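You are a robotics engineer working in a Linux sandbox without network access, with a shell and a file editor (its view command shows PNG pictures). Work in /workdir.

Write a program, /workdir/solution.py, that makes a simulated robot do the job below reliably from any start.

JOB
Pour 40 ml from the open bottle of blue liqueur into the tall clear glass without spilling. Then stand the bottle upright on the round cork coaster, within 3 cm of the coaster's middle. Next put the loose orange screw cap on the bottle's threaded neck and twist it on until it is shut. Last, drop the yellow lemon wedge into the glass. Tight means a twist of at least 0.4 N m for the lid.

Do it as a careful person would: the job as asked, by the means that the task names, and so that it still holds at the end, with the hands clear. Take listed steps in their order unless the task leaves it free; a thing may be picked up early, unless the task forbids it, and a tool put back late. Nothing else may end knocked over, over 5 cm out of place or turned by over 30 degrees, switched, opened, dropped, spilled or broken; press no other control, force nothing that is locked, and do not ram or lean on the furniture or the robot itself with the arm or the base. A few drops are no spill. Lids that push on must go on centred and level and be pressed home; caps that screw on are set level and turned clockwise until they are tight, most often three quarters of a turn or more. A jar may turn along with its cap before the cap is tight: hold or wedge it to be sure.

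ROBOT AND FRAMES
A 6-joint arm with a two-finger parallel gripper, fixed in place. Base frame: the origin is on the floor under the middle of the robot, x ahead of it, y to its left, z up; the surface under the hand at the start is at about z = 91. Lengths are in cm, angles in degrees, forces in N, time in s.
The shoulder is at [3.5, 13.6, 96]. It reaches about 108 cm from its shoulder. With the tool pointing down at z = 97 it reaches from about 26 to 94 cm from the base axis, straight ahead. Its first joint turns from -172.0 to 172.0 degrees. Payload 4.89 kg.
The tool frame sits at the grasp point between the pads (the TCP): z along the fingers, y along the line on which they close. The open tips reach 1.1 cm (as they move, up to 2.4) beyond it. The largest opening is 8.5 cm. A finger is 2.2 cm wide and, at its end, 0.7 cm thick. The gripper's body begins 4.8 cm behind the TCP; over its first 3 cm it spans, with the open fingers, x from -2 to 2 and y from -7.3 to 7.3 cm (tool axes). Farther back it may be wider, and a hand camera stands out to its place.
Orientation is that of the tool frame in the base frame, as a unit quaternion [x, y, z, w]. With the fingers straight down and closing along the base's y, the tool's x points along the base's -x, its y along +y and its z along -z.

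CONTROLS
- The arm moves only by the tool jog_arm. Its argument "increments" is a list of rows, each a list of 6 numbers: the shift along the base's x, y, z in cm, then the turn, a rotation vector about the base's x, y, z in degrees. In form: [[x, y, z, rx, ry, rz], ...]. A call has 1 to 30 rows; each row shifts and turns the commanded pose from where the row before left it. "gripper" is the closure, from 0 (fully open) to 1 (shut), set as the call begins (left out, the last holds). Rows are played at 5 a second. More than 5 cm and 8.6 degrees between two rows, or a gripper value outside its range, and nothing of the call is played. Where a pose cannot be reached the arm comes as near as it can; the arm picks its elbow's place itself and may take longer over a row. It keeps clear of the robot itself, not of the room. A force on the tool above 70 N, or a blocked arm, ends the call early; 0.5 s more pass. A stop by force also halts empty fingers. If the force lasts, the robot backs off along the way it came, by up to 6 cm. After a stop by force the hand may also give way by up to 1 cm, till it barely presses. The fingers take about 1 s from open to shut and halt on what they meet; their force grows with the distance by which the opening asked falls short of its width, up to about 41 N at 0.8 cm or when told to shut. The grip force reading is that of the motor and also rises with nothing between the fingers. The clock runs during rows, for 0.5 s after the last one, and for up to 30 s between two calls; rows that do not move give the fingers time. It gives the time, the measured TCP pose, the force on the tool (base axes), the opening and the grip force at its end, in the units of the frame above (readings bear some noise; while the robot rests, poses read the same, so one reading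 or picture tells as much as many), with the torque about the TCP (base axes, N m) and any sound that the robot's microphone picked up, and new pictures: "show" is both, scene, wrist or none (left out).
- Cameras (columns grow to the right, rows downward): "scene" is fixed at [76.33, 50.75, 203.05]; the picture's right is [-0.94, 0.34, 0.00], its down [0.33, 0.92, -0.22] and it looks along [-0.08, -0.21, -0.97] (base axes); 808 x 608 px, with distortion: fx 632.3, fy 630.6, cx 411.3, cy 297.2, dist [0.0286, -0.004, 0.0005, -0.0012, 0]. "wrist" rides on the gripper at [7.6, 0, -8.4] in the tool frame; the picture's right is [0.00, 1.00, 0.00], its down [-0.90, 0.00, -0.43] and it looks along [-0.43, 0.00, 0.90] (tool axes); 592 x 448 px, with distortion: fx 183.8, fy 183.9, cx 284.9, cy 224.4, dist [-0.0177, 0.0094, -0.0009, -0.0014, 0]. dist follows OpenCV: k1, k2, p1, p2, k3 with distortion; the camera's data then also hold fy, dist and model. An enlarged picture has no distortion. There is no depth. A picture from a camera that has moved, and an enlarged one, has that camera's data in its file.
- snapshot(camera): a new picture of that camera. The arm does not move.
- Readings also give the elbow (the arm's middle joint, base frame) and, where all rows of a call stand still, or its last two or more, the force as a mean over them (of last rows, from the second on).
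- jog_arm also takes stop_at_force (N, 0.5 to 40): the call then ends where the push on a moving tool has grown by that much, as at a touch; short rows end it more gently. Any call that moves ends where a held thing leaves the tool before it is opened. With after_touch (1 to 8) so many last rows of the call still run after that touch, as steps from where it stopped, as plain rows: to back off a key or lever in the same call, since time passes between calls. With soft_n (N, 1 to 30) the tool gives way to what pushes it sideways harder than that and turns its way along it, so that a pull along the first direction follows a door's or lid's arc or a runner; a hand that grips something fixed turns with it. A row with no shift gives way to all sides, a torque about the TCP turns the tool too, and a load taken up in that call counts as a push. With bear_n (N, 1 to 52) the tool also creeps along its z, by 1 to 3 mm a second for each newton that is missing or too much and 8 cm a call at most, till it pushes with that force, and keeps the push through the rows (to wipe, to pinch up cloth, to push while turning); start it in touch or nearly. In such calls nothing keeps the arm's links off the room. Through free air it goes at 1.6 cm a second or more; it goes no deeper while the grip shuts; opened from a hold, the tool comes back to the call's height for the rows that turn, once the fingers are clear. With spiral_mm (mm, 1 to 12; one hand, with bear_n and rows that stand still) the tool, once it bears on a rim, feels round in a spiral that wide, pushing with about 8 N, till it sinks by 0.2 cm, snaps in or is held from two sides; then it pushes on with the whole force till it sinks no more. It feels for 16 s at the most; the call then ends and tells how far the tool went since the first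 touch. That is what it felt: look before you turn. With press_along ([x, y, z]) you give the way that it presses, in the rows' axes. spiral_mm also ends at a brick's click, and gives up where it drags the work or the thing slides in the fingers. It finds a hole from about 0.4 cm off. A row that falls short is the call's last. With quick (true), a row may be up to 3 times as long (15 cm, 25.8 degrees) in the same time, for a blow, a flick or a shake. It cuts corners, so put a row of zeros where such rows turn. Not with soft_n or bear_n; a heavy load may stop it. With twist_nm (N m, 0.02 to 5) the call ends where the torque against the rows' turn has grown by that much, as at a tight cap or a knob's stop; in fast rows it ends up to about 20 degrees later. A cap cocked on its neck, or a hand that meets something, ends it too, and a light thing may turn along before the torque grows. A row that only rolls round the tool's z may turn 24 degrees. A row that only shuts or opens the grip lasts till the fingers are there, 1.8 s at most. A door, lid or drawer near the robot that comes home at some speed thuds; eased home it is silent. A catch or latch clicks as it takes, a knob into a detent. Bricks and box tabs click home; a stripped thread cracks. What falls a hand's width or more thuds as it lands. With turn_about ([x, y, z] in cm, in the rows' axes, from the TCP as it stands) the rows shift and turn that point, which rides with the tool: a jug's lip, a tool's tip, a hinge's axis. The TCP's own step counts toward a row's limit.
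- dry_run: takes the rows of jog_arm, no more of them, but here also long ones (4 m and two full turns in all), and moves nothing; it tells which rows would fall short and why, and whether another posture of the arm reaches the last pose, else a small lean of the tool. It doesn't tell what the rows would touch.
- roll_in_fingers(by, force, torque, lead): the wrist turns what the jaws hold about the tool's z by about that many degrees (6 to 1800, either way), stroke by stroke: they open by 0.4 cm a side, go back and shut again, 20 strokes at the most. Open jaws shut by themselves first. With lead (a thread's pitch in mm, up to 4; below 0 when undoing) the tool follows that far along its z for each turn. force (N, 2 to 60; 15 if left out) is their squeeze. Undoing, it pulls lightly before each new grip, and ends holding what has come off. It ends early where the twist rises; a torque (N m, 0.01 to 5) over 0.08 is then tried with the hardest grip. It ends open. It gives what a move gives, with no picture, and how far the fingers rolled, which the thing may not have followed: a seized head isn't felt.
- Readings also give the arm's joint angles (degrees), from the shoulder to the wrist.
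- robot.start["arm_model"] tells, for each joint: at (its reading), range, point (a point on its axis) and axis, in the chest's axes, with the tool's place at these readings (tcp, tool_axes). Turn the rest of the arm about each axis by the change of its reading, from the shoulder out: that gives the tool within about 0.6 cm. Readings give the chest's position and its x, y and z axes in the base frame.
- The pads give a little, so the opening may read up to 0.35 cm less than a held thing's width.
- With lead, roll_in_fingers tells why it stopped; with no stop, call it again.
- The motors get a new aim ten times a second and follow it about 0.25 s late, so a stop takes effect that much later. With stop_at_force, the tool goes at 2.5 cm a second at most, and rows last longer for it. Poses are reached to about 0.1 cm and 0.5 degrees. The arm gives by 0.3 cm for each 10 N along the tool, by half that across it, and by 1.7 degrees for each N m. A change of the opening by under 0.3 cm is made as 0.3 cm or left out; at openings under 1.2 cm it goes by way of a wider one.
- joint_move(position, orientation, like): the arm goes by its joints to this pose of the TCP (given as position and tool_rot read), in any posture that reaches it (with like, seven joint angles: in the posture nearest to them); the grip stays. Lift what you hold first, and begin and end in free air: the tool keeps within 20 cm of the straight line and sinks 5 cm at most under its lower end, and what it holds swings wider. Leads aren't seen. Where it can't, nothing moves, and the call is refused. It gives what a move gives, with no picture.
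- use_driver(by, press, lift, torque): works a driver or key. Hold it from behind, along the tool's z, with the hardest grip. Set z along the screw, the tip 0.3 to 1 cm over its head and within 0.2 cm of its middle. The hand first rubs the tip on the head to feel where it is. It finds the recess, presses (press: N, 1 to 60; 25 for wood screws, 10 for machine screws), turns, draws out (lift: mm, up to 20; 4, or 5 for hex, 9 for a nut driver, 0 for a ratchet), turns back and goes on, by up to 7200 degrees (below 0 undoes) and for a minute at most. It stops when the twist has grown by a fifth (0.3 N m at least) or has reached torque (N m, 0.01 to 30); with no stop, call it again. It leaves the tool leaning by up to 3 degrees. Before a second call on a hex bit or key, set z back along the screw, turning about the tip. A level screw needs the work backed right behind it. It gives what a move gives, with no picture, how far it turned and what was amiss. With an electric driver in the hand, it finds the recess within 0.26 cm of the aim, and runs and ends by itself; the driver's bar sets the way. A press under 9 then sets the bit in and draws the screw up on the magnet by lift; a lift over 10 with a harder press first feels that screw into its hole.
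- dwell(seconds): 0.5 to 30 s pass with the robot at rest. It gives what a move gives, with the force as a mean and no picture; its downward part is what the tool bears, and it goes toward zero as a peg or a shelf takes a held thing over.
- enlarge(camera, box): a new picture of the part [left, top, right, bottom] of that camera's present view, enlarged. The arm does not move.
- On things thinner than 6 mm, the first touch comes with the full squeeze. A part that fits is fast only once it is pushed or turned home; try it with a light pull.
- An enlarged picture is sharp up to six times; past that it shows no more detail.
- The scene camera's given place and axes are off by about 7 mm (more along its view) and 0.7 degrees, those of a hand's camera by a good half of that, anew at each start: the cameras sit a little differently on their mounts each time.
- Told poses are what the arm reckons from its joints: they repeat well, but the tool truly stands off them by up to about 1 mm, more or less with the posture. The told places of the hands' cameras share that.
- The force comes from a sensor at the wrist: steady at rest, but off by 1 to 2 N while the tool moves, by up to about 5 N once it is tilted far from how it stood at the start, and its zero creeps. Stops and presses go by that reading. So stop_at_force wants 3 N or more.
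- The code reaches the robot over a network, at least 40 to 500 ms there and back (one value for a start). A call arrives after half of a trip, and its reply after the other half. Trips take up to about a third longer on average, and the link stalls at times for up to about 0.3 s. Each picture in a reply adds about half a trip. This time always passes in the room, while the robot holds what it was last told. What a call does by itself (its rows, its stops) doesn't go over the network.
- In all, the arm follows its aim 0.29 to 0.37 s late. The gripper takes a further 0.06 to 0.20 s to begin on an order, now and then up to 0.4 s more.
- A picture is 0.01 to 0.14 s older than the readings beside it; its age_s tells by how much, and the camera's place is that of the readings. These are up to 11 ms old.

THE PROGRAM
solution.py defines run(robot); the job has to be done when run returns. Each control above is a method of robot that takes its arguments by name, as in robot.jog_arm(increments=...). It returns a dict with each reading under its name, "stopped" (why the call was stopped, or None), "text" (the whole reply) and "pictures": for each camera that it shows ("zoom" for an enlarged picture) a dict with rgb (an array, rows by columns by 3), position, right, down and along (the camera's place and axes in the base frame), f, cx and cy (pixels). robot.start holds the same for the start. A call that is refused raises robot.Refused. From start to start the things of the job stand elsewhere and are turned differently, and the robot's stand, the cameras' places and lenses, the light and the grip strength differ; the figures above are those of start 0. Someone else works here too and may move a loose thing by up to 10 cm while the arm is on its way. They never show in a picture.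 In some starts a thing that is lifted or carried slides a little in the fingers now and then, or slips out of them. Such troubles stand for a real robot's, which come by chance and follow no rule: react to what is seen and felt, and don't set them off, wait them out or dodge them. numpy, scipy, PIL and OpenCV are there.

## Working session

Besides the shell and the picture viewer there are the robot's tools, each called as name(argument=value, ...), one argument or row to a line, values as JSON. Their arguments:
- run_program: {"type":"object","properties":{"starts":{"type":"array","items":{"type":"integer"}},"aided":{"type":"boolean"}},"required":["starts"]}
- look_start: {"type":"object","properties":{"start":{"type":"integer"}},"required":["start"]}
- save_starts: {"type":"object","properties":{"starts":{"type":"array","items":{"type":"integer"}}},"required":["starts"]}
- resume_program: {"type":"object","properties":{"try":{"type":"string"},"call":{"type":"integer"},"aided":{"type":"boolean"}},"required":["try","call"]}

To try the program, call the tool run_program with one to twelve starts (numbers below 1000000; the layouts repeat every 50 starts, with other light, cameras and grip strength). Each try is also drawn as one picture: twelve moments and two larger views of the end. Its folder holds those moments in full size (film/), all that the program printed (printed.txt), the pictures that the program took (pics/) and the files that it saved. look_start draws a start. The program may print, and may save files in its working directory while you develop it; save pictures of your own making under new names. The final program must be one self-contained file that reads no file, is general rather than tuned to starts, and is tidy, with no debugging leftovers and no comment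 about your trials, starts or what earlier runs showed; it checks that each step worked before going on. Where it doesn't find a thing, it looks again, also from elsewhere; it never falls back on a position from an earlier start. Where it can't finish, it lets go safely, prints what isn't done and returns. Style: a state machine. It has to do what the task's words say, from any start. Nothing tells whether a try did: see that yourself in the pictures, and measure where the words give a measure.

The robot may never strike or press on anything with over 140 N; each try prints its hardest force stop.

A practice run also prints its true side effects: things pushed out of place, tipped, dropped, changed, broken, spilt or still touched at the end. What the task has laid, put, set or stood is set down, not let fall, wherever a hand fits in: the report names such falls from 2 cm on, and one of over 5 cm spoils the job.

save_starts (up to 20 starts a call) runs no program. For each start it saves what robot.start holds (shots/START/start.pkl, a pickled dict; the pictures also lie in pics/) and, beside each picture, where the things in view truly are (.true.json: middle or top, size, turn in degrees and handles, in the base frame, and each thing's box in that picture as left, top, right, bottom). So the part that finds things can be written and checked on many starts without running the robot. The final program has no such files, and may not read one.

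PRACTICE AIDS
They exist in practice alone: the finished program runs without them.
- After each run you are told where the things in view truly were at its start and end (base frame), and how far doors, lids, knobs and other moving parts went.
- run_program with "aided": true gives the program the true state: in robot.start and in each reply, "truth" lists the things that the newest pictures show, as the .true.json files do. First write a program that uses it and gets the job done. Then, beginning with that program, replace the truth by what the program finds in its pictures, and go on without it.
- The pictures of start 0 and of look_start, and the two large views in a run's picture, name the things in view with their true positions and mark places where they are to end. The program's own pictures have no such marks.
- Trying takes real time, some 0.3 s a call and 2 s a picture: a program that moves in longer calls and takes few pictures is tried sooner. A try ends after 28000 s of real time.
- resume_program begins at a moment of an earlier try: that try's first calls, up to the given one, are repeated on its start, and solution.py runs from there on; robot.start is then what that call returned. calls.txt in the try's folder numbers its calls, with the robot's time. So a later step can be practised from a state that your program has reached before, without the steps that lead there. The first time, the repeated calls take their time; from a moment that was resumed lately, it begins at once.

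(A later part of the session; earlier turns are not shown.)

```bash
cd /workdir/dev; cat src/e_job.py
```

```text
# ---------------------------------------------------------------- the job

HEIGHTS = {"bottle": BOTTLE_HEIGHT, "glass": GLASS_HEIGHT, "coaster": 0.4, "cap": 1.2, "lemon": 0.3, "lime": 0.3}
HELD_GAPS = {"bottle": (6.7, 7.8), "cap": (3.1, 3.7), "lemon": (1.5, 5.0)}
WORK_AREA = [BASE[:2] + reach * heading(azimuth)[:2] for reach in (58, 86) for azimuth in (12, -12, 36, 60)]
STEPS = {"poured": "pour the measure", "stood": "stand the bottle on the coaster", "capped": "put the cap on",
         "tight": "twist the cap tight", "garnished": "drop the lemon wedge into the glass"}
MOST_VISITS = {"line_up": 40, "dose": 24, "recover": 16, "seek": 3}  # and 10 for any other state
AFTER_TROUBLE = {"give_up": "let_go", "let_go": None}  # and "recover" after any other state


class Job:
    """A state machine: each state is a method that returns the name of the next one."""

    def __init__(self, robot):
        self.arm = Arm(robot)
        self.scene, self.hand = Camera(self.arm, "scene"), Camera(self.arm, "wrist")
        self.room = Room(self.scene.first.place)
        self.room.note_arm(self.arm.joints, OPEN)
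        self.seen = {}  # where the fixed camera last saw each thing that stands on the counter
        self.missing = set()  # the things that have to be found before the job can go on
        self.lengthwise = 0.0  # azimuth of the lemon wedge
        self.base = 0.0  # height of the bottle's foot above the counter
        self.calibrated, self.done = False, set()
        self.holding, self.origin, self.taken = None, None, None  # the held thing, its spot, and the joints at it
        self.grip, self.pour = None, None
        self.poured, self.doses = 0.0, []
        self.cap, self.lean = None, 0  # the cap's foot in the tool frame, and the lean of the fingers on it
        self.edges = None  # how the hand camera saw the cap when it was taken
        self.wedge = None  # the wedge's middle and length in the tool frame
        self.failed = []  # the hand's axes in pinches that did not lift the wedge
        self.crowded = False  # whether the wedge has to be laid elsewhere, where the hand has room round it

    def run(self, state):
        visits = Counter()
        while state:
            visits[state] += 1
            if visits[state] > MOST_VISITS.get(state, 10):
                state = "give_up"
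            try:
                state = self.step(state)
            except (Trouble, self.arm.robot.Refused) as trouble:
                print(f"{state}: {trouble}")
                dbg("TROUBLE", trouble)
                state = AFTER_TROUBLE.get(state, "recover")
        undone = [words for step, words in STEPS.items() if step not in self.done]
        if self.poured > 1.15 * MEASURE:
            undone.insert(0, "keep to the measure")
        print("Not done: " + "; ".join(undone) if undone else "All done.")

    def step(self, state):
        return getattr(self, state)()

    def next_state(self):
        if self.missing:
            return "seek"
        if not self.calibrated:
            return "calibrate"
        if "stood" not in self.done:
            if norm(self.room.spots["coaster"] - BASE[:2]) > PALM_REACH:
                return "draw_coaster"
            if self.crowded:
                return "shift_lemon" if self.holding else "take_lemon"
            if self.holding != "bottle":
                return "take_bottle"
            return "stand_bottle" if "poured" in self.done else "aim"
        if "capped" not in self.done:
            return "set_cap" if self.holding else "take_cap"
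        if "tight" not in self.done:
            return "tighten_cap"
        if "garnished" not in self.done:
            return "take_lemon" if not self.holding else "shift_lemon" if self.crowded else "drop_lemon"
        return None

    # ------------------------------------------------------------ looking

    def find(self, view, name, spot, half):
        if name == "bottle":
            return find_bottle(view, spot, half, self.base)
        if name == "glass":
            return find_glass(view, spot, half, empty=half > 15 and not self.poured)
        covered = [(self.room.spots["bottle"], BOTTLE_RADIUS + 0.3, 31)] if "bottle" in self.room.spots else []
        if self.poured:
            covered.append((self.room.spots["glass"], RIM_RADIUS, 6))
        if "stood" in self.done:
            covered.append((self.room.spots["coaster"], COASTER_RADIUS + 0.7, COASTER_HEIGHT))
        found = find_low_things(view, spot, half + POSTS[name][0][0] + 1, HEIGHTS[name], covered)
        spot, lengthwise = found.get(name, (None, 0))
        if name == "lemon" and spot is not None:
            self.lengthwise = lengthwise
        return spot

    def top(self, name):
        return at(self.room.spots[name], HEIGHTS[name] + self.base * (name == "bottle"))

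    def hides(self, point, radius):
        return self.room.hidden(self.arm.joints, self.arm.gap, self.load(), point, radius) > 1.5

    def note(self, name, spot):
        self.seen[name] = spot
        self.missing.discard(name)
        self.room.put(name, spot)

    def watch(self):
        """Look at all that stands on the counter; returns the names of the things that have been moved."""
        view, moved = self.scene.snapshot(), []
        for name, before in self.seen.items():
            if not self.hides(self.top(name), POSTS[name][-1][0]):
                spot = self.find(view, name, before, 12)
                if spot is not None and norm(spot - before) > 1.2:
                    dbg("moved", name, before, spot, TRUE.get(name, {}).get("centre"))
                    self.note(name, spot)
                    moved.append(name)
        return moved

    def search(self, name):
        """Find a thing anew: where it was and then all over, with the fixed camera and then from the hand."""
        dbg("search", name)
        self.missing.add(name)
        last = [self.room.spots[name]] if name in self.room.spots else []
        for camera, spot in itertools.product((self.scene, self.hand), last + WORK_AREA):
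            point = at(spot, HEIGHTS[name])
            if camera is self.hand and self.holding == "bottle":
                self.put_back()
                raise Trouble(f"the {name} has to be looked for with a free hand")
            if camera is self.hand:
                self.travel(plan_overview(self.room, point), OVERHAND)
            elif self.hides(point, 12):
                self.stand_aside(point, 12)
            found = self.find(camera.close_up(point, 22), name, spot, 17)
            if found is not None:
                dbg("found", name, found, TRUE.get(name, {}).get("centre"))
                return self.note(name, found)
        raise Trouble(f"the {name} is nowhere to be seen")

    def look_at_cap(self):
        return self.hand.close_up(self.arm.place + self.arm.axes @ self.cap + UP, 3.5)

    def cap_edges(self, view, slide):
        """The edges of the held cap, had it slid so far along the fingers."""
        return edge_misses(view, self.arm.place + self.arm.axes @ (self.cap + (0, 0, slide)))

    def follow_cap(self):
        """Follow a slide of the held cap along the fingers; tells whether it still sits well."""
        view = self.look_at_cap()
        dbg("cap change", self.cap_edges(view, 0.0) - self.edges)
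        if abs(self.cap_edges(view, 0.0) - self.edges)[1] < 0.13:
            return True
        misfit, slide = min((norm(self.cap_edges(view, slide) - self.edges), slide) for slide in np.arange(-7, 8) / 10)
        dbg("cap slide", slide, misfit)
        self.cap[2] += slide
        return misfit < 0.17 and 2.2 < self.cap[2] < 3.6

    def find_capped(self):
        """The axis of the capped bottle, from the hand above it."""
        spot, top = self.room.spots["bottle"], COASTER_HEIGHT + CAPPED_HEIGHT
        view = self.hand.close_up(at(spot, top - 1), 4.5)
        spot = fit_round(view, spot, CAP_RADIUS, top - CAP_HEIGHT, top, (1.2, 0.6, 0.3))[0]
        dbg("capped", spot, TRUE.get("cap", {}).get("centre"), TRUE.get("bottle", {}).get("tilt"))
        if spot is None:
            raise Trouble("the cap is not on the bottle")
        self.room.put("bottle", spot)
        return spot

    # ------------------------------------------------------------ moving

    def load(self):
        return self.grip.load() if self.holding == "bottle" else SMALL_LOAD if self.holding else ()

    def go(self, joints, straight=False):
        corners = [self.arm.joints, joints]
        if not straight:
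            corners = self.room.route(*corners, self.arm.gap, self.load(), self.holding == "bottle")
        self.arm.follow(corners, 3.2 if self.holding or straight else 4.4)
        self.check_hold()

    def travel(self, pose, posture, straight=False):
        joints = joints_for(*pose, posture)
        if joints is None:
            raise Trouble("a pose is out of reach")
        self.go(joints, straight)

    def stand_aside(self, point, radius):
        self.go(self.room.aside(self.arm.joints, self.arm.gap, self.load(), point, radius))

    def holds(self, name):
        return HELD_GAPS[name][0] < self.arm.gap < HELD_GAPS[name][1]

    def check_hold(self):
        if self.holding and not self.holds(self.holding):
            raise Trouble(f"the {self.holding} is not in the fingers")

    def descend(self, *poses):
        for pose in poses[:-1]:
            self.arm.line(*pose)
        self.arm.line(*poses[-1], speed=1.0, stop_at_force=8)
        if self.arm.stopped:
            raise Trouble("the fingers came down on something")

    def take(self, name, lift, speed=1.2):
        """Lift the thing that the fingers have shut on."""
        self.holding, self.origin, self.taken = name, self.room.spots.pop(name), self.arm.joints
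        self.seen.pop(name, None)
        self.check_hold()
        self.arm.line(self.arm.place + lift * UP, speed=speed)
        self.check_hold()

    def put_back(self):
        """Carry the held thing back to where it was taken, and set it down."""
        place, axes, _ = skeleton(self.taken)
        rise = 4.0
        if self.holding == "bottle":
            slid = COUNTER + self.base + self.grip.height - place[2]
            rise = max(LIFT, slid + 4.5)
        self.travel((place + rise * UP, axes), np.sign(self.taken[4]))
        self.set_down(rise + 1)

    def set_down(self, depth):
        """Lower the held thing onto its spot, and draw the hand back."""
        arm = self.arm
        arm.touch(-depth * UP, 6)
        arm.open_to(min(arm.gap + 2.5, OPEN))
        self.note(self.holding, self.origin)
        self.holding = None
        arm.line(arm.place - 7.5 * arm.axes[:, 2], speed=1.5)

    def tilt(self):
        return np.degrees(np.arccos(np.clip((self.arm.axes @ turn(Y, self.grip.pitch))[2, 0], -1, 1)))

    def tip(self, tilt, back):
        self.arm.glide(*zip(*[self.pour.pose(angle, back) for angle in np.linspace(self.tilt(), tilt, 12)]), 3.2)

    def right_bottle(self):
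        """Draw the bottle back from the glass and bring it upright."""
        if self.tilt() > READY + 3:
            self.tip(READY, 0)
        self.grip.pitch = self.grip.upright_pitch
        back = plan_righting(self.room, self.pour)
        self.arm.line(*self.pour.pose(self.tilt(), back))
        self.tip(0, back)
        self.pour = None

    def clear_hand(self):
        """Take the hand off what it touches; returns the name of a thing that has slipped from the fingers."""
        arm = self.arm
        arm.rest(0.5)
        arm.unload()
        lost = self.holding if self.holding and not self.holds(self.holding) else None
        if lost == "bottle" and arm.gap > 2 * MOUTH_RADIUS and not self.pour:
            arm.touch(-8 * UP, 6)
        if lost:
            self.holding, self.pour = None, None
            arm.open_to(OPEN if lost == "bottle" else 5.5)
            self.room.put(lost, arm.place if arm.place[2] > COUNTER + 20 else self.origin)
        if self.pour:
            self.right_bottle()
        if not self.holding and self.room.clearance(arm.joints, arm.gap)[0] < 1.5:
            arm.line(arm.place - 7 * arm.axes[:, 2], speed=1.5)
        return lost

    # ------------------------------------------------------------ states

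    def survey(self):
        view, middle = self.scene.first, np.mean(WORK_AREA, 0)
        for name in HEIGHTS:
            spot = self.find(view, name, middle, 58)
            if spot is not None:
                self.note(name, spot)
        self.room.edges = counter_edges(view, WORK_AREA)
        self.missing = set(HEIGHTS) - set(self.seen) - {"lime"}
        return self.next_state()

    def seek(self):
        for name in sorted(self.missing):
            self.search(name)
        return self.next_state()

    def calibrate(self):
        """Correct the hand camera's mount on the coaster, and then the fixed camera's."""
        places, azimuth = plan_calibration(self.room)
        self.travel((places[0], downward(azimuth)), OVERHAND)
        spot, sightings = self.room.spots["coaster"], []
        for pair, roll in ((0, 0), (1, 0), (1, 180), (0, 180)):
            if pair and roll:
                self.arm.jog([[0, 0, 0, 0, 0, -20]] * 9)
            if sightings:
                self.arm.line(places[pair], downward(azimuth - roll))
            view = self.hand.close_up(self.top("coaster"), COASTER_RADIUS + 3.5)
            centre, points = fit_round(view, spot, COASTER_RADIUS, 0.0, COASTER_HEIGHT, (3.0, 1.2, 0.8))
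            if centre is None:
                self.search("coaster")
                return "calibrate"
            sightings.append((view, points, pair))
        self.hand.mount, spot, miss = fit_hand_mount(sightings, spot)
        dbg("mount", self.hand.mount, spot, miss, TRUE.get("coaster", {}).get("centre"))
        before = self.seen["coaster"]
        self.search("coaster")
        if miss > 0.06 or norm(self.seen["coaster"] - before) > 1.2:
            return "calibrate"
        view = self.scene.first
        self.scene.mount = fit_scene_mount(view, at(self.seen["coaster"], HEIGHTS["coaster"]), spot)
        for name, seen in self.seen.items():
            point = at(seen, HEIGHTS[name])
            self.note(name, view.landing(view.rays(point), point[2], self.scene.mount))
        self.room.put("coaster", spot)
        self.calibrated, self.crowded = True, bottle_would_block_lemon(self.room, self.lengthwise)
        return self.next_state()

    def draw_coaster(self):
        """Slide the coaster a little nearer, so that the palm will reach the cap."""
        if self.holding:
            self.put_back()
        arm, ((behind, axes), drawn) = self.arm, plan_drawing(self.room)
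        arm.open_to(4.0)
        self.travel((behind + 4 * UP, axes), OVERHAND)
        arm.line(behind + 1.5 * UP, axes)
        if coaster_edge_shows(self.hand.close_up(self.top("coaster"), 9), self.room.spots["coaster"], behind):
            self.descend((behind, axes))
            arm.line(*drawn, speed=0.4, stop_at_force=10)
        arm.line(behind + 4 * UP, speed=1.5)
        self.search("coaster")
        dbg("drawn", self.room.spots["coaster"], TRUE.get("coaster", {}).get("centre"))
        self.crowded = bottle_would_block_lemon(self.room, self.lengthwise)
        return self.next_state()

    def take_bottle(self):
        arm, spot = self.arm, self.room.spots["bottle"]
        self.grip, azimuth = plan_bottle_grip(self.room, self.base)
        arm.open_to(OPEN)
        self.travel(self.grip.approach(spot, azimuth, self.base)[0], SIDEWAYS)
        if self.watch():
            return "take_bottle"
        spot = find_neck(self.hand.close_up(self.top("bottle") - 2 * UP, 5), spot, self.base)
        dbg("collar", spot, TRUE.get("bottle", {}).get("centre"))
        if spot is None:
            self.search("bottle")
            return "take_bottle"
        self.room.put("bottle", spot)
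        look, short, around = self.grip.approach(spot, azimuth, self.base)
        for pose, speed in ((short, 3.0), (around, 1.2)):
            arm.line(*pose, speed=speed)
            arm.rest(0.5)
            if "bottle" in self.watch():
                arm.line(*short, speed=1.5)
                arm.line(*look)
                return "take_bottle"
        arm.open_to(0)
        gripped = bottle_pattern(self.hand.snapshot(), arm.place, arm.axes)
        self.take("bottle", LIFT, speed=0.8)
        likeness = np.corrcoef(gripped, bottle_pattern(self.hand.snapshot(), arm.place, arm.axes))[0, 1]
        dbg("likeness", likeness)
        if likeness < 0.8:
            print("The bottle has slid in the fingers: taking it afresh.")
            self.set_down(LIFT + 1)
        return self.next_state()

    def aim(self):
        self.pour = None
        pour = plan_pour(self.room, self.grip)
        self.travel(pour.pose(0, Pour.BACK), SIDEWAYS)
        if self.watch():
            return "aim"
        self.pour = pour
        self.tip(READY, Pour.BACK)
        return "line_up"

    def line_up(self):
        """Bring the mouth over the glass, as the fixed camera sees the two."""
        arm, pour, grip = self.arm, self.pour, self.grip
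        arm.line(*pour.ready())
        self.check_hold()
        axes = arm.axes @ turn(Y, grip.pitch)
        reach = (COLLAR_FOOT + COLLAR_TOP) / 2 - grip.height
        collar = arm.place + reach * axes[:, 0]
        view = self.scene.close_up((collar + self.top("glass")) / 2, 10)
        glass = self.find(view, "glass", pour.glass, 3)
        shifts = np.arange(-6, 3, 0.1)[:, None, None] * axes[:, 0] + np.arange(-3.5, 3.5, 0.1)[:, None] * axes[:, 2]
        shift = find_collar(view, collar, axes, shifts)
        dbg("line up", glass, TRUE.get("glass", {}).get("centre"), None if shift is None else shift @ axes)
        if glass is None or shift is None:
            self.right_bottle()
            self.search("glass")
            return "aim"
        along, _, beyond = shift @ axes
        grip.height -= along
        grip.pitch -= np.degrees(np.arctan2(beyond, reach))
        moved = norm(glass - pour.glass)
        pour.glass = glass
        self.note("glass", glass)
        if grip.height > SHOULDER:
            self.right_bottle()
            self.put_back()
            return "take_bottle"
        return "line_up" if max(moved, norm(shift)) > 1.0 else "dose"

    def dose(self):
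        """Pour part of what is missing, by the clock, and then read the level."""
        arm, pour = self.arm, self.pour
        brim, portion = fit_brim(self.doses) + self.poured / ML_PER_DEGREE, 0.9 + 0.44 * (MEASURE - self.poured)
        self.tip(brim + (portion / (2.5 * FLOW)) ** (2 / 3), 0)
        began, tilt = arm.time, self.tilt()
        waits = abs(outflow(tilt - brim, 2.3 + 0.2 * np.arange(9)) - portion).argmin()
        places, axes = map(np.array, zip(*[pour.pose(tilt - back) for back in (0, 1.5, 4, 8, 13, 17, 20, 22)]))
        arm.jog([*[STILL] * waits, *np.hstack([np.diff(places, axis=0), turn_between(axes[:-1], axes[1:])])])
        seconds = arm.time - began - 0.2
        arm.line(*pour.ready(Pour.BACK))
        self.check_hold()
        volume = gauge(self.hand.close_up(at(pour.glass, 2.5), 4.0), pour.glass)
        dbg("DOSE %.2f %.2f %.1f past %.2f wanted %.1f predicted %.1f got %.1f" % (tilt, seconds, volume, tilt - brim, portion, outflow(tilt - brim, seconds), volume - self.poured))
        self.doses.append((tilt, seconds, self.poured, volume))
        self.poured = volume
        stalled = len(self.doses) > 5 and volume < self.doses[-6][2] + 2
        if volume < MEASURE - (3.0 if stalled else 2.0):
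            return "give_up" if stalled else "line_up"
        self.done.add("poured")
        print(f"The glass holds {volume:.1f} ml.")
        self.right_bottle()
        return "stand_bottle"

    def stand_bottle(self):
        arm, spot = self.arm, self.room.spots["coaster"]
        azimuth = cheapest(hold_options(self.room, spot, COASTER_HEIGHT, self.grip), "the coaster is out of reach")
        rise = 3.5 + SLACK
        self.travel(self.grip.pose(spot, azimuth, rise), SIDEWAYS)
        view = self.scene.close_up(self.top("coaster"), 9)
        coaster = fit_round(view, spot, COASTER_RADIUS, 0.0, COASTER_HEIGHT, (1.0, 0.7))[0]
        dbg("coaster", coaster, TRUE.get("coaster", {}).get("centre"))
        if coaster is None or norm(coaster - spot) > 0.6:
            self.search("coaster")
            if norm(self.seen["coaster"] - spot) > 0.6:
                return self.next_state()
            self.travel(self.grip.pose(spot, azimuth, rise), SIDEWAYS)
        if not arm.touch(-(rise + 1.5) * UP, 6):
            raise Trouble("the bottle did not come to rest")
        arm.open_to(OPEN)
        self.holding, self.base = None, COASTER_HEIGHT
        self.note("bottle", spot)
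        arm.line(arm.place - 7.5 * arm.axes[:, 2], speed=1.5)
        arm.line(*self.grip.approach(spot, azimuth, self.base)[0])
        spot = find_neck(self.hand.close_up(self.top("bottle") - 2 * UP, 5), spot, self.base)
        dbg("collar", spot, TRUE.get("bottle", {}).get("centre"))
        if spot is None:
            raise Trouble("the bottle does not stand where it was put")
        self.note("bottle", spot)
        if norm(spot - self.room.spots["coaster"]) < COASTER_RADIUS - BOTTLE_RADIUS:
            self.done.add("stood")
            del self.seen["coaster"]
        return self.next_state()

    def take_cap(self):
        arm = self.arm
        self.watch()
        posture, azimuth, self.lean = plan_cap_grip(self.room)
        axes = downward(azimuth, self.lean)
        arm.open_to(5.5)
        self.travel(pinch_poses(self.room.spots["cap"], axes, 5.5, 0.5)[0], posture)
        view = self.hand.close_up(self.top("cap"), 4.5)
        spot = fit_round(view, self.room.spots["cap"], CAP_RADIUS, 0, CAP_HEIGHT, (1.2, 0.6, 0.3))[0]
        dbg("cap", spot, TRUE.get("cap", {}).get("centre"))
        if spot is None:
            self.search("cap")
            return "take_cap"
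        self.room.put("cap", spot)
        look, pinch = pinch_poses(spot, axes, 5.5, 0.5)
        self.descend(look, pinch)
        self.cap = (at(spot, 0) - arm.place) @ arm.axes * (1, 0, 1)
        arm.open_to(0)
        self.edges = self.cap_edges(self.look_at_cap(), 0.0)
        dbg("edges", self.edges)
        if (abs(self.edges) > (0.6, 0.25)).any():
            arm.open_to(5.5)
            arm.line(*look, speed=1.5)
            return "take_cap"
        self.take("cap", 7)
        return "set_cap"

    def set_cap(self):
        arm = self.arm
        _, azimuth, stroke = plan_screwing(self.room, self.lean, self.cap)
        axes = downward(azimuth, self.lean)
        mouth = self.top("bottle")
        self.travel(cap_pose(mouth, self.cap, axes, HOVER), OVERHAND)
        if not self.follow_cap():
            self.put_back()
            return "take_cap"
        spot = find_neck(self.hand.close_up(mouth - UP, 5), mouth[:2], self.base)
        dbg("collar", spot, TRUE.get("bottle", {}).get("centre"))
        if spot is None:
            self.search("bottle")
            return "set_cap"
        self.room.put("bottle", spot)
        if norm(spot - self.room.spots["coaster"]) > 2.8:
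            self.done.discard("stood")
            self.base = 0.0
            self.put_back()
            self.search("coaster")
            return "take_bottle"
        arm.settle(*cap_pose(spot, self.cap, axes, 0.8))
        arm.touch(-3.5 * UP, 5, 0.3)
        dbg("sunk", self.top("bottle") - arm.place - arm.axes @ self.cap, self.lean, stroke)
        rows = [STILL] * 3 + [[0, 0, 0, 0, 0, -8]] * (stroke // 8)
        while rows:
            arm.jog(rows[:30], bear_n=15, twist_nm=0.15, turn_about=(arm.axes @ self.cap).tolist(),
                    press_along=[0, 0, -1])
            rows = [] if arm.stopped else rows[30:]
        sunk = self.top("bottle") - arm.place - arm.axes @ self.cap
        dbg("sunk", sunk)
        arm.unload()
        if sunk[2] < 1.4:
            arm.line(arm.place + (3 + sunk[2]) * UP, speed=1.0)
            self.put_back()
            return "take_cap"
        arm.open_to(OPEN)
        self.holding = None
        self.done.add("capped")
        del self.seen["bottle"]
        return "tighten_cap"

    def tighten_cap(self):
        """Turn the cap with the palm, pressing so hard that the bottle holds until the cap is tight."""
        arm = self.arm
        azimuth, above = plan_palm(self.room)
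        self.go(above, straight=norm(arm.place - self.top("bottle")) < 5)
        spot = self.find_capped()
        self.travel(palm_pose(spot, azimuth, 0.6), OVERHAND, straight=True)
        arm.settle(*palm_pose(spot, azimuth, 0.6))
        zero, twists = arm.torque[2], [0.0]
        if not arm.touch(-1.3 * UP, 6):
            raise Trouble("the palm did not meet the cap")
        arm.jog([STILL] * 10, bear_n=45)
        arm.rest(0.5)
        while arm.joints[5] < 140 and min(twists[-2:]) < TIGHT + 0.04 and sum(twist > 0.3 for twist in twists) < 5:
            give = (arm.force - PALM_PUSH * UP) * (0.012, 0.012, 0.009)
            arm.jog([[*give, 0, 0, 0]] * 4 + [[0, 0, 0, 0, 0, -3.0]] * (9 if max(twists) < 0.1 else 5))
            twists.append(arm.torque[2] - zero)
            if arm.stopped or twists[-1] < max(twists) - 0.15 or norm(arm.place - palm_pose(spot, 0)[0]) > 0.9:
                break
        proud = arm.place[2] - palm_pose(spot, 0)[0][2]
        dbg("twists", np.array(twists), "proud", proud)
        arm.unload()
        self.go(np.r_[above[:5], arm.joints[5]], straight=True)
        if norm(self.find_capped() - self.room.spots["coaster"]) > 3.0:
            raise Trouble("the bottle has crept off the coaster")
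        if sum(twist > TIGHT for twist in twists) >= 2 and abs(proud) < 0.35:
            self.done.add("tight")
            print(f"The cap is tight at {max(twists):.2f} N m.")
            self.go(raised(arm.joints, COUNTER + 40, 10), straight=True)
        return self.next_state()

    def take_lemon(self):
        arm = self.arm
        self.watch()
        before, planned = self.room.spots["lemon"], self.lengthwise
        posture, axes, gap = cheapest(lemon_grips(self.room, planned, self.failed), "no way to take the lemon wedge")
        arm.open_to(gap)
        self.travel(pinch_poses(before, axes, gap, 0.2)[0], posture)
        spot = self.find(self.hand.close_up(self.top("lemon"), 5), "lemon", before, 3)
        dbg("lemon", spot, self.lengthwise, TRUE.get("lemon", {}).get("centre"), TRUE.get("lemon", {}).get("yaw"), "lean", np.degrees(np.arccos(min(1, -axes[2, 2]))))
        if spot is None:
            self.search("lemon")
            spot = self.room.spots["lemon"]
            self.travel(pinch_poses(before, axes, gap, 0.2)[0], posture)
        self.room.put("lemon", spot)
        if norm(spot - before) > 1.5 or abs((self.lengthwise - planned + 90) % 180 - 90) > 12:
            return "take_lemon"
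        self.descend(*pinch_poses(spot, axes, gap, 0.05))
        middle = (at(spot, WEDGE_HEIGHT / 2) - arm.place) @ arm.axes * (1, 0, 1)
        self.wedge = middle, heading(self.lengthwise) @ arm.axes
        self.failed.append(axes)
        arm.open_to(PINCH)
        self.take("lemon", 6)
        self.failed.pop()
        self.crowded |= gap == ASKEW
        return self.next_state()

    def shift_lemon(self):
        self.crowded = False
        self.origin, self.taken = plan_laying(self.room, skeleton(self.taken)[1])
        self.put_back()
        return self.next_state()

    def drop_lemon(self):
        arm, before = self.arm, self.room.spots["glass"]
        posture, place, axes = plan_drop(self.room, *self.wedge)
        self.travel((place + 5 * UP, axes), posture)
        arm.line(place, axes, speed=1.5)
        glass = self.find(self.scene.close_up(self.top("glass"), 9), "glass", before, 0.8)
        dbg("glass", glass, TRUE.get("glass", {}).get("centre"))
        if glass is None:
            arm.line(place + 5 * UP, axes)
            self.search("glass")
            if norm(self.room.spots["glass"] - before) > 0.6:
                return "drop_lemon"
            self.travel((place + 5 * UP, axes), posture)
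            arm.line(place, axes, speed=1.5)
        self.check_hold()
        arm.open_to(min(arm.gap + 2.5, OPEN))
        self.holding = None
        arm.line(place + 5 * UP)
        self.stand_aside(at(before, 3), 12)
        if holds_wedge(self.scene.close_up(at(before, 3), 9), before):
            self.done.add("garnished")
        else:
            self.search("lemon")
        return self.next_state()

    def recover(self):
        """Find out what the hand still holds and where things are, and go on."""
        lost = self.clear_hand()
        if lost:
            self.search(lost)
        self.watch()
        return self.next_state()

    def give_up(self):
        self.clear_hand()
        if self.holding:
            self.put_back()

    def let_go(self):
        self.clear_hand()
        if self.holding:
            self.set_down(self.arm.place[2] - COUNTER)


def run(robot):
    Job(robot).run("survey")
```

```bash
cd /workdir/dev; cat src/a_head.py src/d_robot.py; cat wrap.py
```

```text
"""Pour a measure of liqueur, stand and cap the bottle, and garnish the glass.

The fixed camera finds the things and notices when they are moved. The hand camera, calibrated on
the coaster, gives the places that the fingers go to, and the level in the glass. Lengths are in cm,
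angles in degrees, forces in N, torques in N m and volumes in ml.
"""
import copy
import itertools
from collections import Counter

import cv2
import numpy as np
from numpy.linalg import norm
from scipy.ndimage import maximum_filter1d
from scipy.optimize import least_squares
from scipy.spatial.transform import Rotation, Slerp

# The job.
MEASURE = 40.0
TIGHT = 0.4

# The things.
COUNTER = 91.0
COASTER_RADIUS, COASTER_HEIGHT = 5.0, 0.6
BOTTLE_RADIUS, BOTTLE_HEIGHT = 3.7, 29.8
MOUTH_RADIUS = 1.27
COLLAR_RADIUS, COLLAR_FOOT, COLLAR_TOP = 1.73, 27.15, 27.5
CAP_RADIUS, CAP_HEIGHT = 1.75, 2.4
CAPPED_HEIGHT = 30.1
RIM_RADIUS, GLASS_HEIGHT = 3.05, 15.0
BORE_RADIUS, GLASS_FLOOR, MENISCUS = 2.85, 1.2, 0.08
FILM = 3.5  # the volume that just covers the glass's floor
WEDGE_LENGTH, WEDGE_HEIGHT = 4.8, 1.8

# The liqueur runs at FLOW * (degrees past the tilt that brings it to the lip) ** 1.5 ml a second.
FLOW, ML_PER_DEGREE = 3.8, 46.0
FULL, FLOWING, READY = 81.5, 84.0, 62.0  # tilts: where a full bottle begins to run, a usual one, and well short

# The arm and its hand.
BASE = np.array([6.0, 0.0, 96.0])
STAND = [(6.0, 0.0, 8.0, 12.0), (-7.5, -22.0, 9.5, 150.0)]  # its foot and the mast behind it: x, y, radius, height
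UPPER_ARM, FOREARM, WRIST_SIDE, WRIST_OUT, HAND = 42.5, 39.2, 13.4, 10.0, 24.2
JOINT_RANGE = np.array([[-167, -92, 4, -63, -166, -172], [167, 109, 161, 270, 166, 172]])
OPEN, FINGER_TIP, FINGER_HALF_WIDTH, PALM = 8.5, 2.35, 1.1, 4.8
# The posture of the wrist is the sign of the fifth joint; a SIDEWAYS hand takes the one with the wrist on top.
OVERHAND, FLIPPED, SIDEWAYS = 1, -1, 0
IN_LINE = 13.0  # this near to zero, the fifth joint is only driven across, with the other joints at rest
PALM_REACH, PALM_PUSH = 77.5, 63.0  # how far out the palm lies flat on the bottle's cap, and how hard it presses
ACROSS, ASKEW = 4.5, 6.3  # openings round the wedge: across it, or askew where there is no room for that
PINCH = 1.35  # the opening asked for a hold on the wedge
HOVER = 2.6  # the held cap's height above the mouth while the hand camera looks at the two
SHOULDER, SLACK = 18.0, 1.5  # the highest safe grip on the bottle, and how far it may have slid down unnoticed
LIFT = 8.0  # how far the bottle is lifted from its spot
BOTTLE_GRIPS = (12.0, 0), (16.3, 0), (16.3, 12), (16.6, 17), (16.6, 24)  # height on the bottle, pitch of the fingers

X, Y, UP = np.eye(3)
STILL = [0.0] * 6


class Trouble(Exception):
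    """A step could not be carried through."""


# ---------------------------------------------------------------- geometry

def turn(axis, degrees):
    return Rotation.from_rotvec(np.asarray(axis) * degrees, degrees=True).as_matrix()


def turn_between(first, second):
    """Rotation vector that takes the first axes to the second."""
    return Rotation.from_matrix(second @ np.swapaxes(first, -1, -2)).as_rotvec(degrees=True)


def heading(azimuth):
    return turn(UP, azimuth) @ X


def azimuth_of(vector):
    return np.degrees(np.arctan2(vector[1], vector[0]))


def at(spot, height):
    """The point that high above the counter at a spot."""
    return np.array([spot[0], spot[1], COUNTER + height])


def downward(azimuth, lean=0.0):
    """Fingers down with the camera towards the azimuth; a lean swings the fingers that way."""
    return turn(UP, azimuth) @ turn(Y, -lean) @ np.diag([1.0, -1.0, -1.0])


def level(azimuth):
    """Fingers level and pointing along the azimuth, with the camera on top."""
    return downward(azimuth, 90)


def skeleton(joints):
    """Tool place, tool axes and the points along the arm, for one or many sets of joint angles."""
    swing, shoulder, bend, pitch, yaw, roll = np.radians(np.moveaxis(joints, -1, 0))[..., None]
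    ahead = np.cos(swing) * X + np.sin(swing) * Y
    left = np.cross(UP, ahead)

    def tilted(angle):
        return np.sin(angle) * ahead + np.cos(angle) * UP

    elbow = BASE + UPPER_ARM * tilted(shoulder)
    first = elbow + FOREARM * tilted(shoulder + bend)
    second = first + WRIST_SIDE * left
    back, out = tilted(shoulder + bend - pitch), tilted(shoulder + bend - pitch + np.pi / 2)
    third = second + WRIST_OUT * out
    z, across = np.cos(yaw) * left - np.sin(yaw) * back, np.sin(yaw) * left + np.cos(yaw) * back
    x = np.sin(roll) * across - np.cos(roll) * out
    points = BASE + WRIST_SIDE * left, elbow + WRIST_SIDE * left, elbow, first, second, third
    return third + HAND * z, np.stack([x, np.cross(z, x), z], -1), np.stack(points, -2)


def joints_for(place, axes, posture):
    """Joint angles that reach a pose with the elbow up, or None."""
    wrist = place - HAND * axes[:, 2] - BASE
    if norm(wrist[:2]) < WRIST_SIDE + 3:
        return None
    swing = azimuth_of(wrist) - np.degrees(np.arcsin(WRIST_SIDE / norm(wrist[:2])))
    plane = turn(UP, swing)
    wrist, z = wrist @ plane, axes[:, 2] @ plane
    posture = posture or (FLIPPED if z[0] > 0 else OVERHAND)
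    tilt = np.arctan2(-posture * z[0], -posture * z[2])
    out, up = wrist[0] - WRIST_OUT * np.cos(tilt), wrist[2] + WRIST_OUT * np.sin(tilt)
    stretch = (out ** 2 + up ** 2 - UPPER_ARM ** 2 - FOREARM ** 2) / (2 * UPPER_ARM * FOREARM)
    if abs(stretch) > 1:
        return None
    bend = np.arccos(stretch)
    shoulder = np.arctan2(out, up) - np.arctan2(FOREARM * np.sin(bend), UPPER_ARM + FOREARM * stretch)
    yaw = posture * np.arccos(np.clip(z[1], -1, 1))
    joints = np.r_[swing, np.degrees([shoulder, bend, shoulder + bend - tilt, yaw]), 0.0]
    joints[3] = (joints[3] + 76) % 360 - 76
    joints[5] = azimuth_of(axes[:, 0] @ skeleton(joints)[1])
    return joints if (joints > JOINT_RANGE[0]).all() and (joints < JOINT_RANGE[1]).all() else None


def raised(joints, height, pull):
    """The same turn of the wrist, with the tool at least that high and drawn in by `pull`."""
    place, _, points = skeleton(joints)
    out, _, up = (points[3] - BASE) @ turn(UP, joints[0])
    reach = UPPER_ARM + FOREARM - 1.5
    up = min(up + max(height - place[2], 0), reach - 10)
    out = min(max(out - pull, min(out, 30)), np.sqrt(reach ** 2 - up ** 2))
    stretch = (out ** 2 + up ** 2 - UPPER_ARM ** 2 - FOREARM ** 2) / (2 * UPPER_ARM * FOREARM)
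    bend = np.arccos(np.clip(stretch, -1, 1))
    shoulder = np.arctan2(out, up) - np.arctan2(FOREARM * np.sin(bend), UPPER_ARM + FOREARM * stretch)
    shoulder, bend = np.degrees([shoulder, bend])
    pitch = joints[3] + shoulder + bend - joints[1] - joints[2]
    return np.array([joints[0], shoulder, bend, pitch, joints[4], joints[5]])


def between(corners, step):
    """Joint angles along straight legs through the corners, at most `step` apart."""
    legs = [np.linspace(a, b, int(abs(b - a).max() / step) + 2)[1:] for a, b in zip(corners, corners[1:])]
    return np.vstack([corners[0], *legs])


def joint_path(corners, step):
    """The way that the arm takes through the corners: it changes the wrist's posture in one step."""
    path = between(corners, step)
    path[1:-1, 4] = np.copysign(np.maximum(abs(path[1:-1, 4]), IN_LINE), path[1:-1, 4])
    return path


# ---------------------------------------------------------------- arm and cameras

class Arm:
    """The robot's moves, and its newest readings."""

    def __init__(self, robot):
        self.robot = robot
        self.note(robot.start)

    def note(self, reply):
        self.time, self.stopped, self.gap = reply["time"], bool(reply["stopped"]), reply["finger_gap"]
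        self.place = np.array(reply["position"], float)
        self.axes = Rotation.from_quat(reply["tool_rot"]).as_matrix()
        self.joints = np.delete(np.array(reply["joint angles"], float), 2)
        self.force = np.array(reply.get("mean force", reply["ft_force"]), float)
        self.torque = np.array(reply["wrist_torque"], float)

    def jog(self, rows, **options):
        self.note(self.robot.jog_arm(increments=np.asarray(rows, float).tolist(), **options))

    def rest(self, seconds):
        self.note(self.robot.dwell(seconds=seconds))

    def open_to(self, gap):
        self.jog([STILL] * 3, gripper=float(1 - gap / OPEN))

    def glide(self, places, axes, speed, **options):
        """Pass through poses, easing in and out, at `speed` cm a row; an unasked stop is trouble."""
        places = np.vstack([self.place, places])
        turns = Rotation.from_matrix([self.axes, *axes])
        angles = np.degrees((turns[1:] * turns[:-1].inv()).magnitude())
        marks = np.r_[0, np.cumsum(np.maximum(norm(np.diff(places, axis=0), axis=1), angles / 1.75) / speed + 1e-6)]
        ends = np.linspace(0, marks[-1], int(marks[-1] / 26) + 2)
        for first, last in zip(ends, ends[1:]):
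            count = int(last - first) + 4
            pace = np.minimum(np.minimum(np.arange(count) + 1, count - np.arange(count)), 4)
            stops = np.minimum(first + (last - first) * np.cumsum(pace) / pace.sum(), marks[-1])
            way = np.column_stack([np.interp(stops, marks, column) for column in places.T])
            turning = np.array([self.axes, *Slerp(marks, turns)(stops).as_matrix()])
            self.jog(np.hstack([np.diff(way, axis=0, prepend=[self.place]), turn_between(turning[:-1], turning[1:])]),
                     **options)
            if self.stopped and options:
                return
            if self.stopped or norm(self.place - way[-1]) > 1.5:
                raise Trouble("the arm was held up")

    def line(self, place, axes=None, speed=3.0, **options):
        self.glide([place], [self.axes if axes is None else axes], speed, **options)

    def settle(self, place, axes):
        """Go straight to a pose and take out what is left of the miss."""
        self.line(place, axes)
        if norm(place - self.place) > 0.08 or norm(turn_between(self.axes, axes)) > 0.4:
            self.line(place, axes)

    def unload(self):
        """Take back what the arm has given under a push from below."""
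        for _ in range(3):
            if self.force[2] > 4:
                self.jog([[0, 0, self.force[2] * 0.05 / 5, 0, 0, 0]] * 5)

    def touch(self, shift, force, speed=0.4):
        """Move until something is touched; tells whether it was."""
        self.line(self.place + shift, speed=speed, stop_at_force=force)
        return self.stopped

    def drive(self, joints):
        place, axes, _ = skeleton(joints)
        self.note(self.robot.joint_move(position=place.tolist(), like=np.insert(joints, 2, 0).tolist(),
                                        orientation=Rotation.from_matrix(axes).as_quat().tolist()))
        if self.stopped or abs(self.joints - joints).max() > 10:
            raise Trouble("the wrist did not change its posture")

    def follow(self, corners, speed):
        """Follow a path in joint space. Where the wrist changes its posture, the joints are driven directly."""
        path = joint_path(corners, 2.0)
        for leg in np.split(path, np.flatnonzero(np.diff(np.sign(path[:, 4]))) + 1):
            if leg[0, 4] * self.joints[4] < 0:
                self.drive(leg[0])
            self.glide(*skeleton(leg)[:2], speed)


class Camera:
    """One of the two cameras, with the correction of its mount."""

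    def __init__(self, arm, name):
        self.arm, self.name, self.mount = arm, name, np.zeros(6)
        self.first = View(arm.robot.start["pictures"][name], self.mount)
        self.first_tool = arm.place, arm.axes

    def snapshot(self):
        return View(self.arm.robot.snapshot(camera=self.name)["pictures"][self.name], self.mount)

    def close_up(self, point, radius):
        """An enlarged picture round a point."""
        if self.name == "wrist":
            point = self.first_tool[0] + self.first_tool[1] @ ((point - self.arm.place) @ self.arm.axes)
        ball = self.first.pixels(point + radius * np.vstack([np.eye(3), -np.eye(3)]))
        size = self.first.size
        half = size * np.clip((np.ptp(ball, axis=0) / size).max() * 0.55, 1 / 12, 1 / 2)
        middle = np.clip(self.first.pixels(point), half, size - half)
        box = np.r_[middle - half, middle + half].round().tolist()
        return View(self.arm.robot.enlarge(camera=self.name, box=box)["pictures"]["zoom"], self.mount)


def fit_hand_mount(sightings, spot):
    """The mount that brings the coaster's outlines, seen in pairs from opposite sides, onto one circle a pair."""
    def misses(values):
        mount, centres = values[:6], values[6:].reshape(-1, 2)
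        errors = [mount / (0.3, 0.3, 0.7, 0.35, 0.35, 0.35), (centres[0] - centres[1]) / 0.05]
        for view, points, pair in sightings:
            landed = view.landing(view.rays(points), points[:, 2], mount)
            errors.append((norm(landed - centres[pair], axis=1) - COASTER_RADIUS) / 0.05)
        return np.concatenate(errors)

    fit = least_squares(misses, np.r_[np.zeros(6), spot, spot], loss="soft_l1")
    return fit.x[:6], fit.x[6:8], 0.05 * np.median(abs(fit.fun))


def fit_scene_mount(view, seen, true):
    """The least correction of the fixed camera's mount that puts a point where it truly is."""
    def misses(mount):
        return np.r_[mount / np.repeat([0.7, 0.7], 3), (view.landing(view.rays(seen), seen[2], mount) - true) / 0.05]
    return least_squares(misses, np.zeros(6)).x


"""dev harness: logs every call with the truth, checkpoints the job's state"""
import sys,os,pickle,json,time,traceback,importlib.util
import numpy as np
np.set_printoptions(precision=2,suppress=True,linewidth=220)
SH={'blue curacao bottle':'bottle','tall glass':'glass','coaster':'coaster','lemon wedge':'lemon','lid':'cap','lime wedge':'lime'}
def log(*a):
    with open('log.txt','a') as f: f.write(' '.join(str(x) for x in a)+'\n')
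class Proxy:
    def __init__(s,robot,n=0):
        s._r=robot; s.start=robot.start; s.Refused=robot.Refused; s.n=n; s.T={}; s.shown={}; s.pics=0; s.see(robot.start)
    def see(s,r):
        out=''
        for t in r.get('truth') or []:
            if t['name'] not in SH: continue
            k=SH[t['name']]; s.T[k]=t; v=np.r_[t['centre'],t['yaw'],t['tilt']]; o=s.shown.get(k)
            if o is None or abs(v-o)[:3].max()>0.25 or abs(v-o)[3:].max()>2:
                s.shown[k]=v; out+=' |%s %s y%g t%g'%(k,','.join('%.1f'%x for x in v[:3]),v[3],v[4])
        return out
    def slide(s,r):
        job=s.__dict__.get('job'); T={SH[t['name']]:t for t in r.get('truth') or [] if t['name'] in SH}
        if not job: return
        last=s.__dict__.setdefault('last',{}); h=job.holding
        for k,t in T.items():
            c=np.array(t['centre'])
            if k!=h and k in last and not(k=='cap' and c[2]>110) and np.linalg.norm(c-last[k])>1.0 and k!=s.__dict__.get('was'): log('   > MOVED',k,last[k],c,'tilt',t['tilt'],'hand',r.get('position'))
            last[k]=c
            if k==s.__dict__.get('was') and k!=h: s.was=None
        if h: s.was=h
        if h in T and 'tool_rot' in r:
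            from scipy.spatial.transform import Rotation
            v=(np.array(T[h]['centre'])-r['position'])@Rotation.from_quat(r['tool_rot']).as_matrix(); o=s.__dict__.get('rel')
            if o is None or np.linalg.norm(v-o)>0.3: log('   > HELD' if o is None else '   > SLID',h,v,'tilt',T[h]['tilt'],'call',s.n); s.rel=v
        elif not h: s.rel=None
    def __getattr__(s,name):
        if name.startswith('_'): raise AttributeError(name)
        f=getattr(s._r,name)
        def call(**k):
            try: r=f(**k)
            except Exception as e: log('  REFUSED',name,str(e)[:200]); raise
            s.n+=1; o={a:(round(b,2) if isinstance(b,float) else b) for a,b in k.items() if a not in('increments','position','orientation','like','box')}
            line='  #%d %s%s%s'%(s.n,name[:5],len(k['increments']) if 'increments' in k else '',' '+str(o).replace("'",'').replace(' ','') if o else '')
            if 'position' in r and name!='snapshot': line+=(' t%.1f p%s F%s T%s g%s'%(r['time'],r['position'],r.get('mean force',r['ft_force']),r['wrist_torque'],r['finger_gap'])).replace(', ',',')
            if r.get('stopped'): line+=' STOP '+r['stopped'][:50]
            std=('time','position','tool_rot','ft_force','wrist_torque','finger_gap','grasp_force','joint angles','elbow','chest','mean force','joints allow')
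            ex=[l[:160] for l in r['text'].split('\n') if l and l!=r.get('stopped') and not l.startswith(std)] if not r.get('pictures') else []
            for c,p in (r.get('pictures') or {}).items():
                import cv2
                os.makedirs('v',exist_ok=True); d={a:b for a,b in p.items() if a!='rgb'}; d['png']=cv2.imencode('.png',p['rgb'])[1].tobytes(); d['truth']=dict(s.T,**{SH[t['name']]:t for t in r.get('truth') or [] if t['name'] in SH}); d['state']=getattr(s,'state',None)
                job=getattr(s,'job',None)
                if job: d['mount']=(job.hand if k.get('camera')=='wrist' else job.scene).mount.copy(); d['tool']=(job.arm.place,job.arm.axes); d['spots']=dict(job.room.spots)
                pickle.dump(d,open('v/%03d.pkl'%s.n,'wb'))
            log(line,*ex,s.see(r)); s.slide(r)
            return r
        return call
def run(robot,resume=None,stop=None,hook=None):
    spec=importlib.util.spec_from_file_location('core','/workdir/dev/core.py'); core=importlib.util.module_from_spec(spec); sys.modules['core']=core; spec.loader.exec_module(core)
    P=Proxy(robot); core.dbg=lambda *a: log('   >',*a); core.TRUE=P.T
    if resume:
        class U(pickle.Unpickler):
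            def persistent_load(s,i): return P
        P.n,name,job=U(open('/workdir/runs/%s/ck_%s.pkl'%resume,'rb')).load(); job.arm.robot=P
    else: job,name=core.Job(P),'survey'
    P.job=job
    if hook: hook(core,job,P)
    step=core.Job.step
    def stepped(self,name):
        class K(pickle.Pickler):
            def persistent_id(s,o): return 1 if o is P else None
        K(open('ck_%d.pkl'%P.n,'wb')).dump((P.n,name,self)); log('STATE',name,'call',P.n); P.state=name
        if name==stop or P.n>330: return None
        return step(self,name)
    core.Job.step=stepped
    try: job.run(name)
    except Exception: log(traceback.format_exc()); print('CRASH',traceback.format_exc()[-200:])
```

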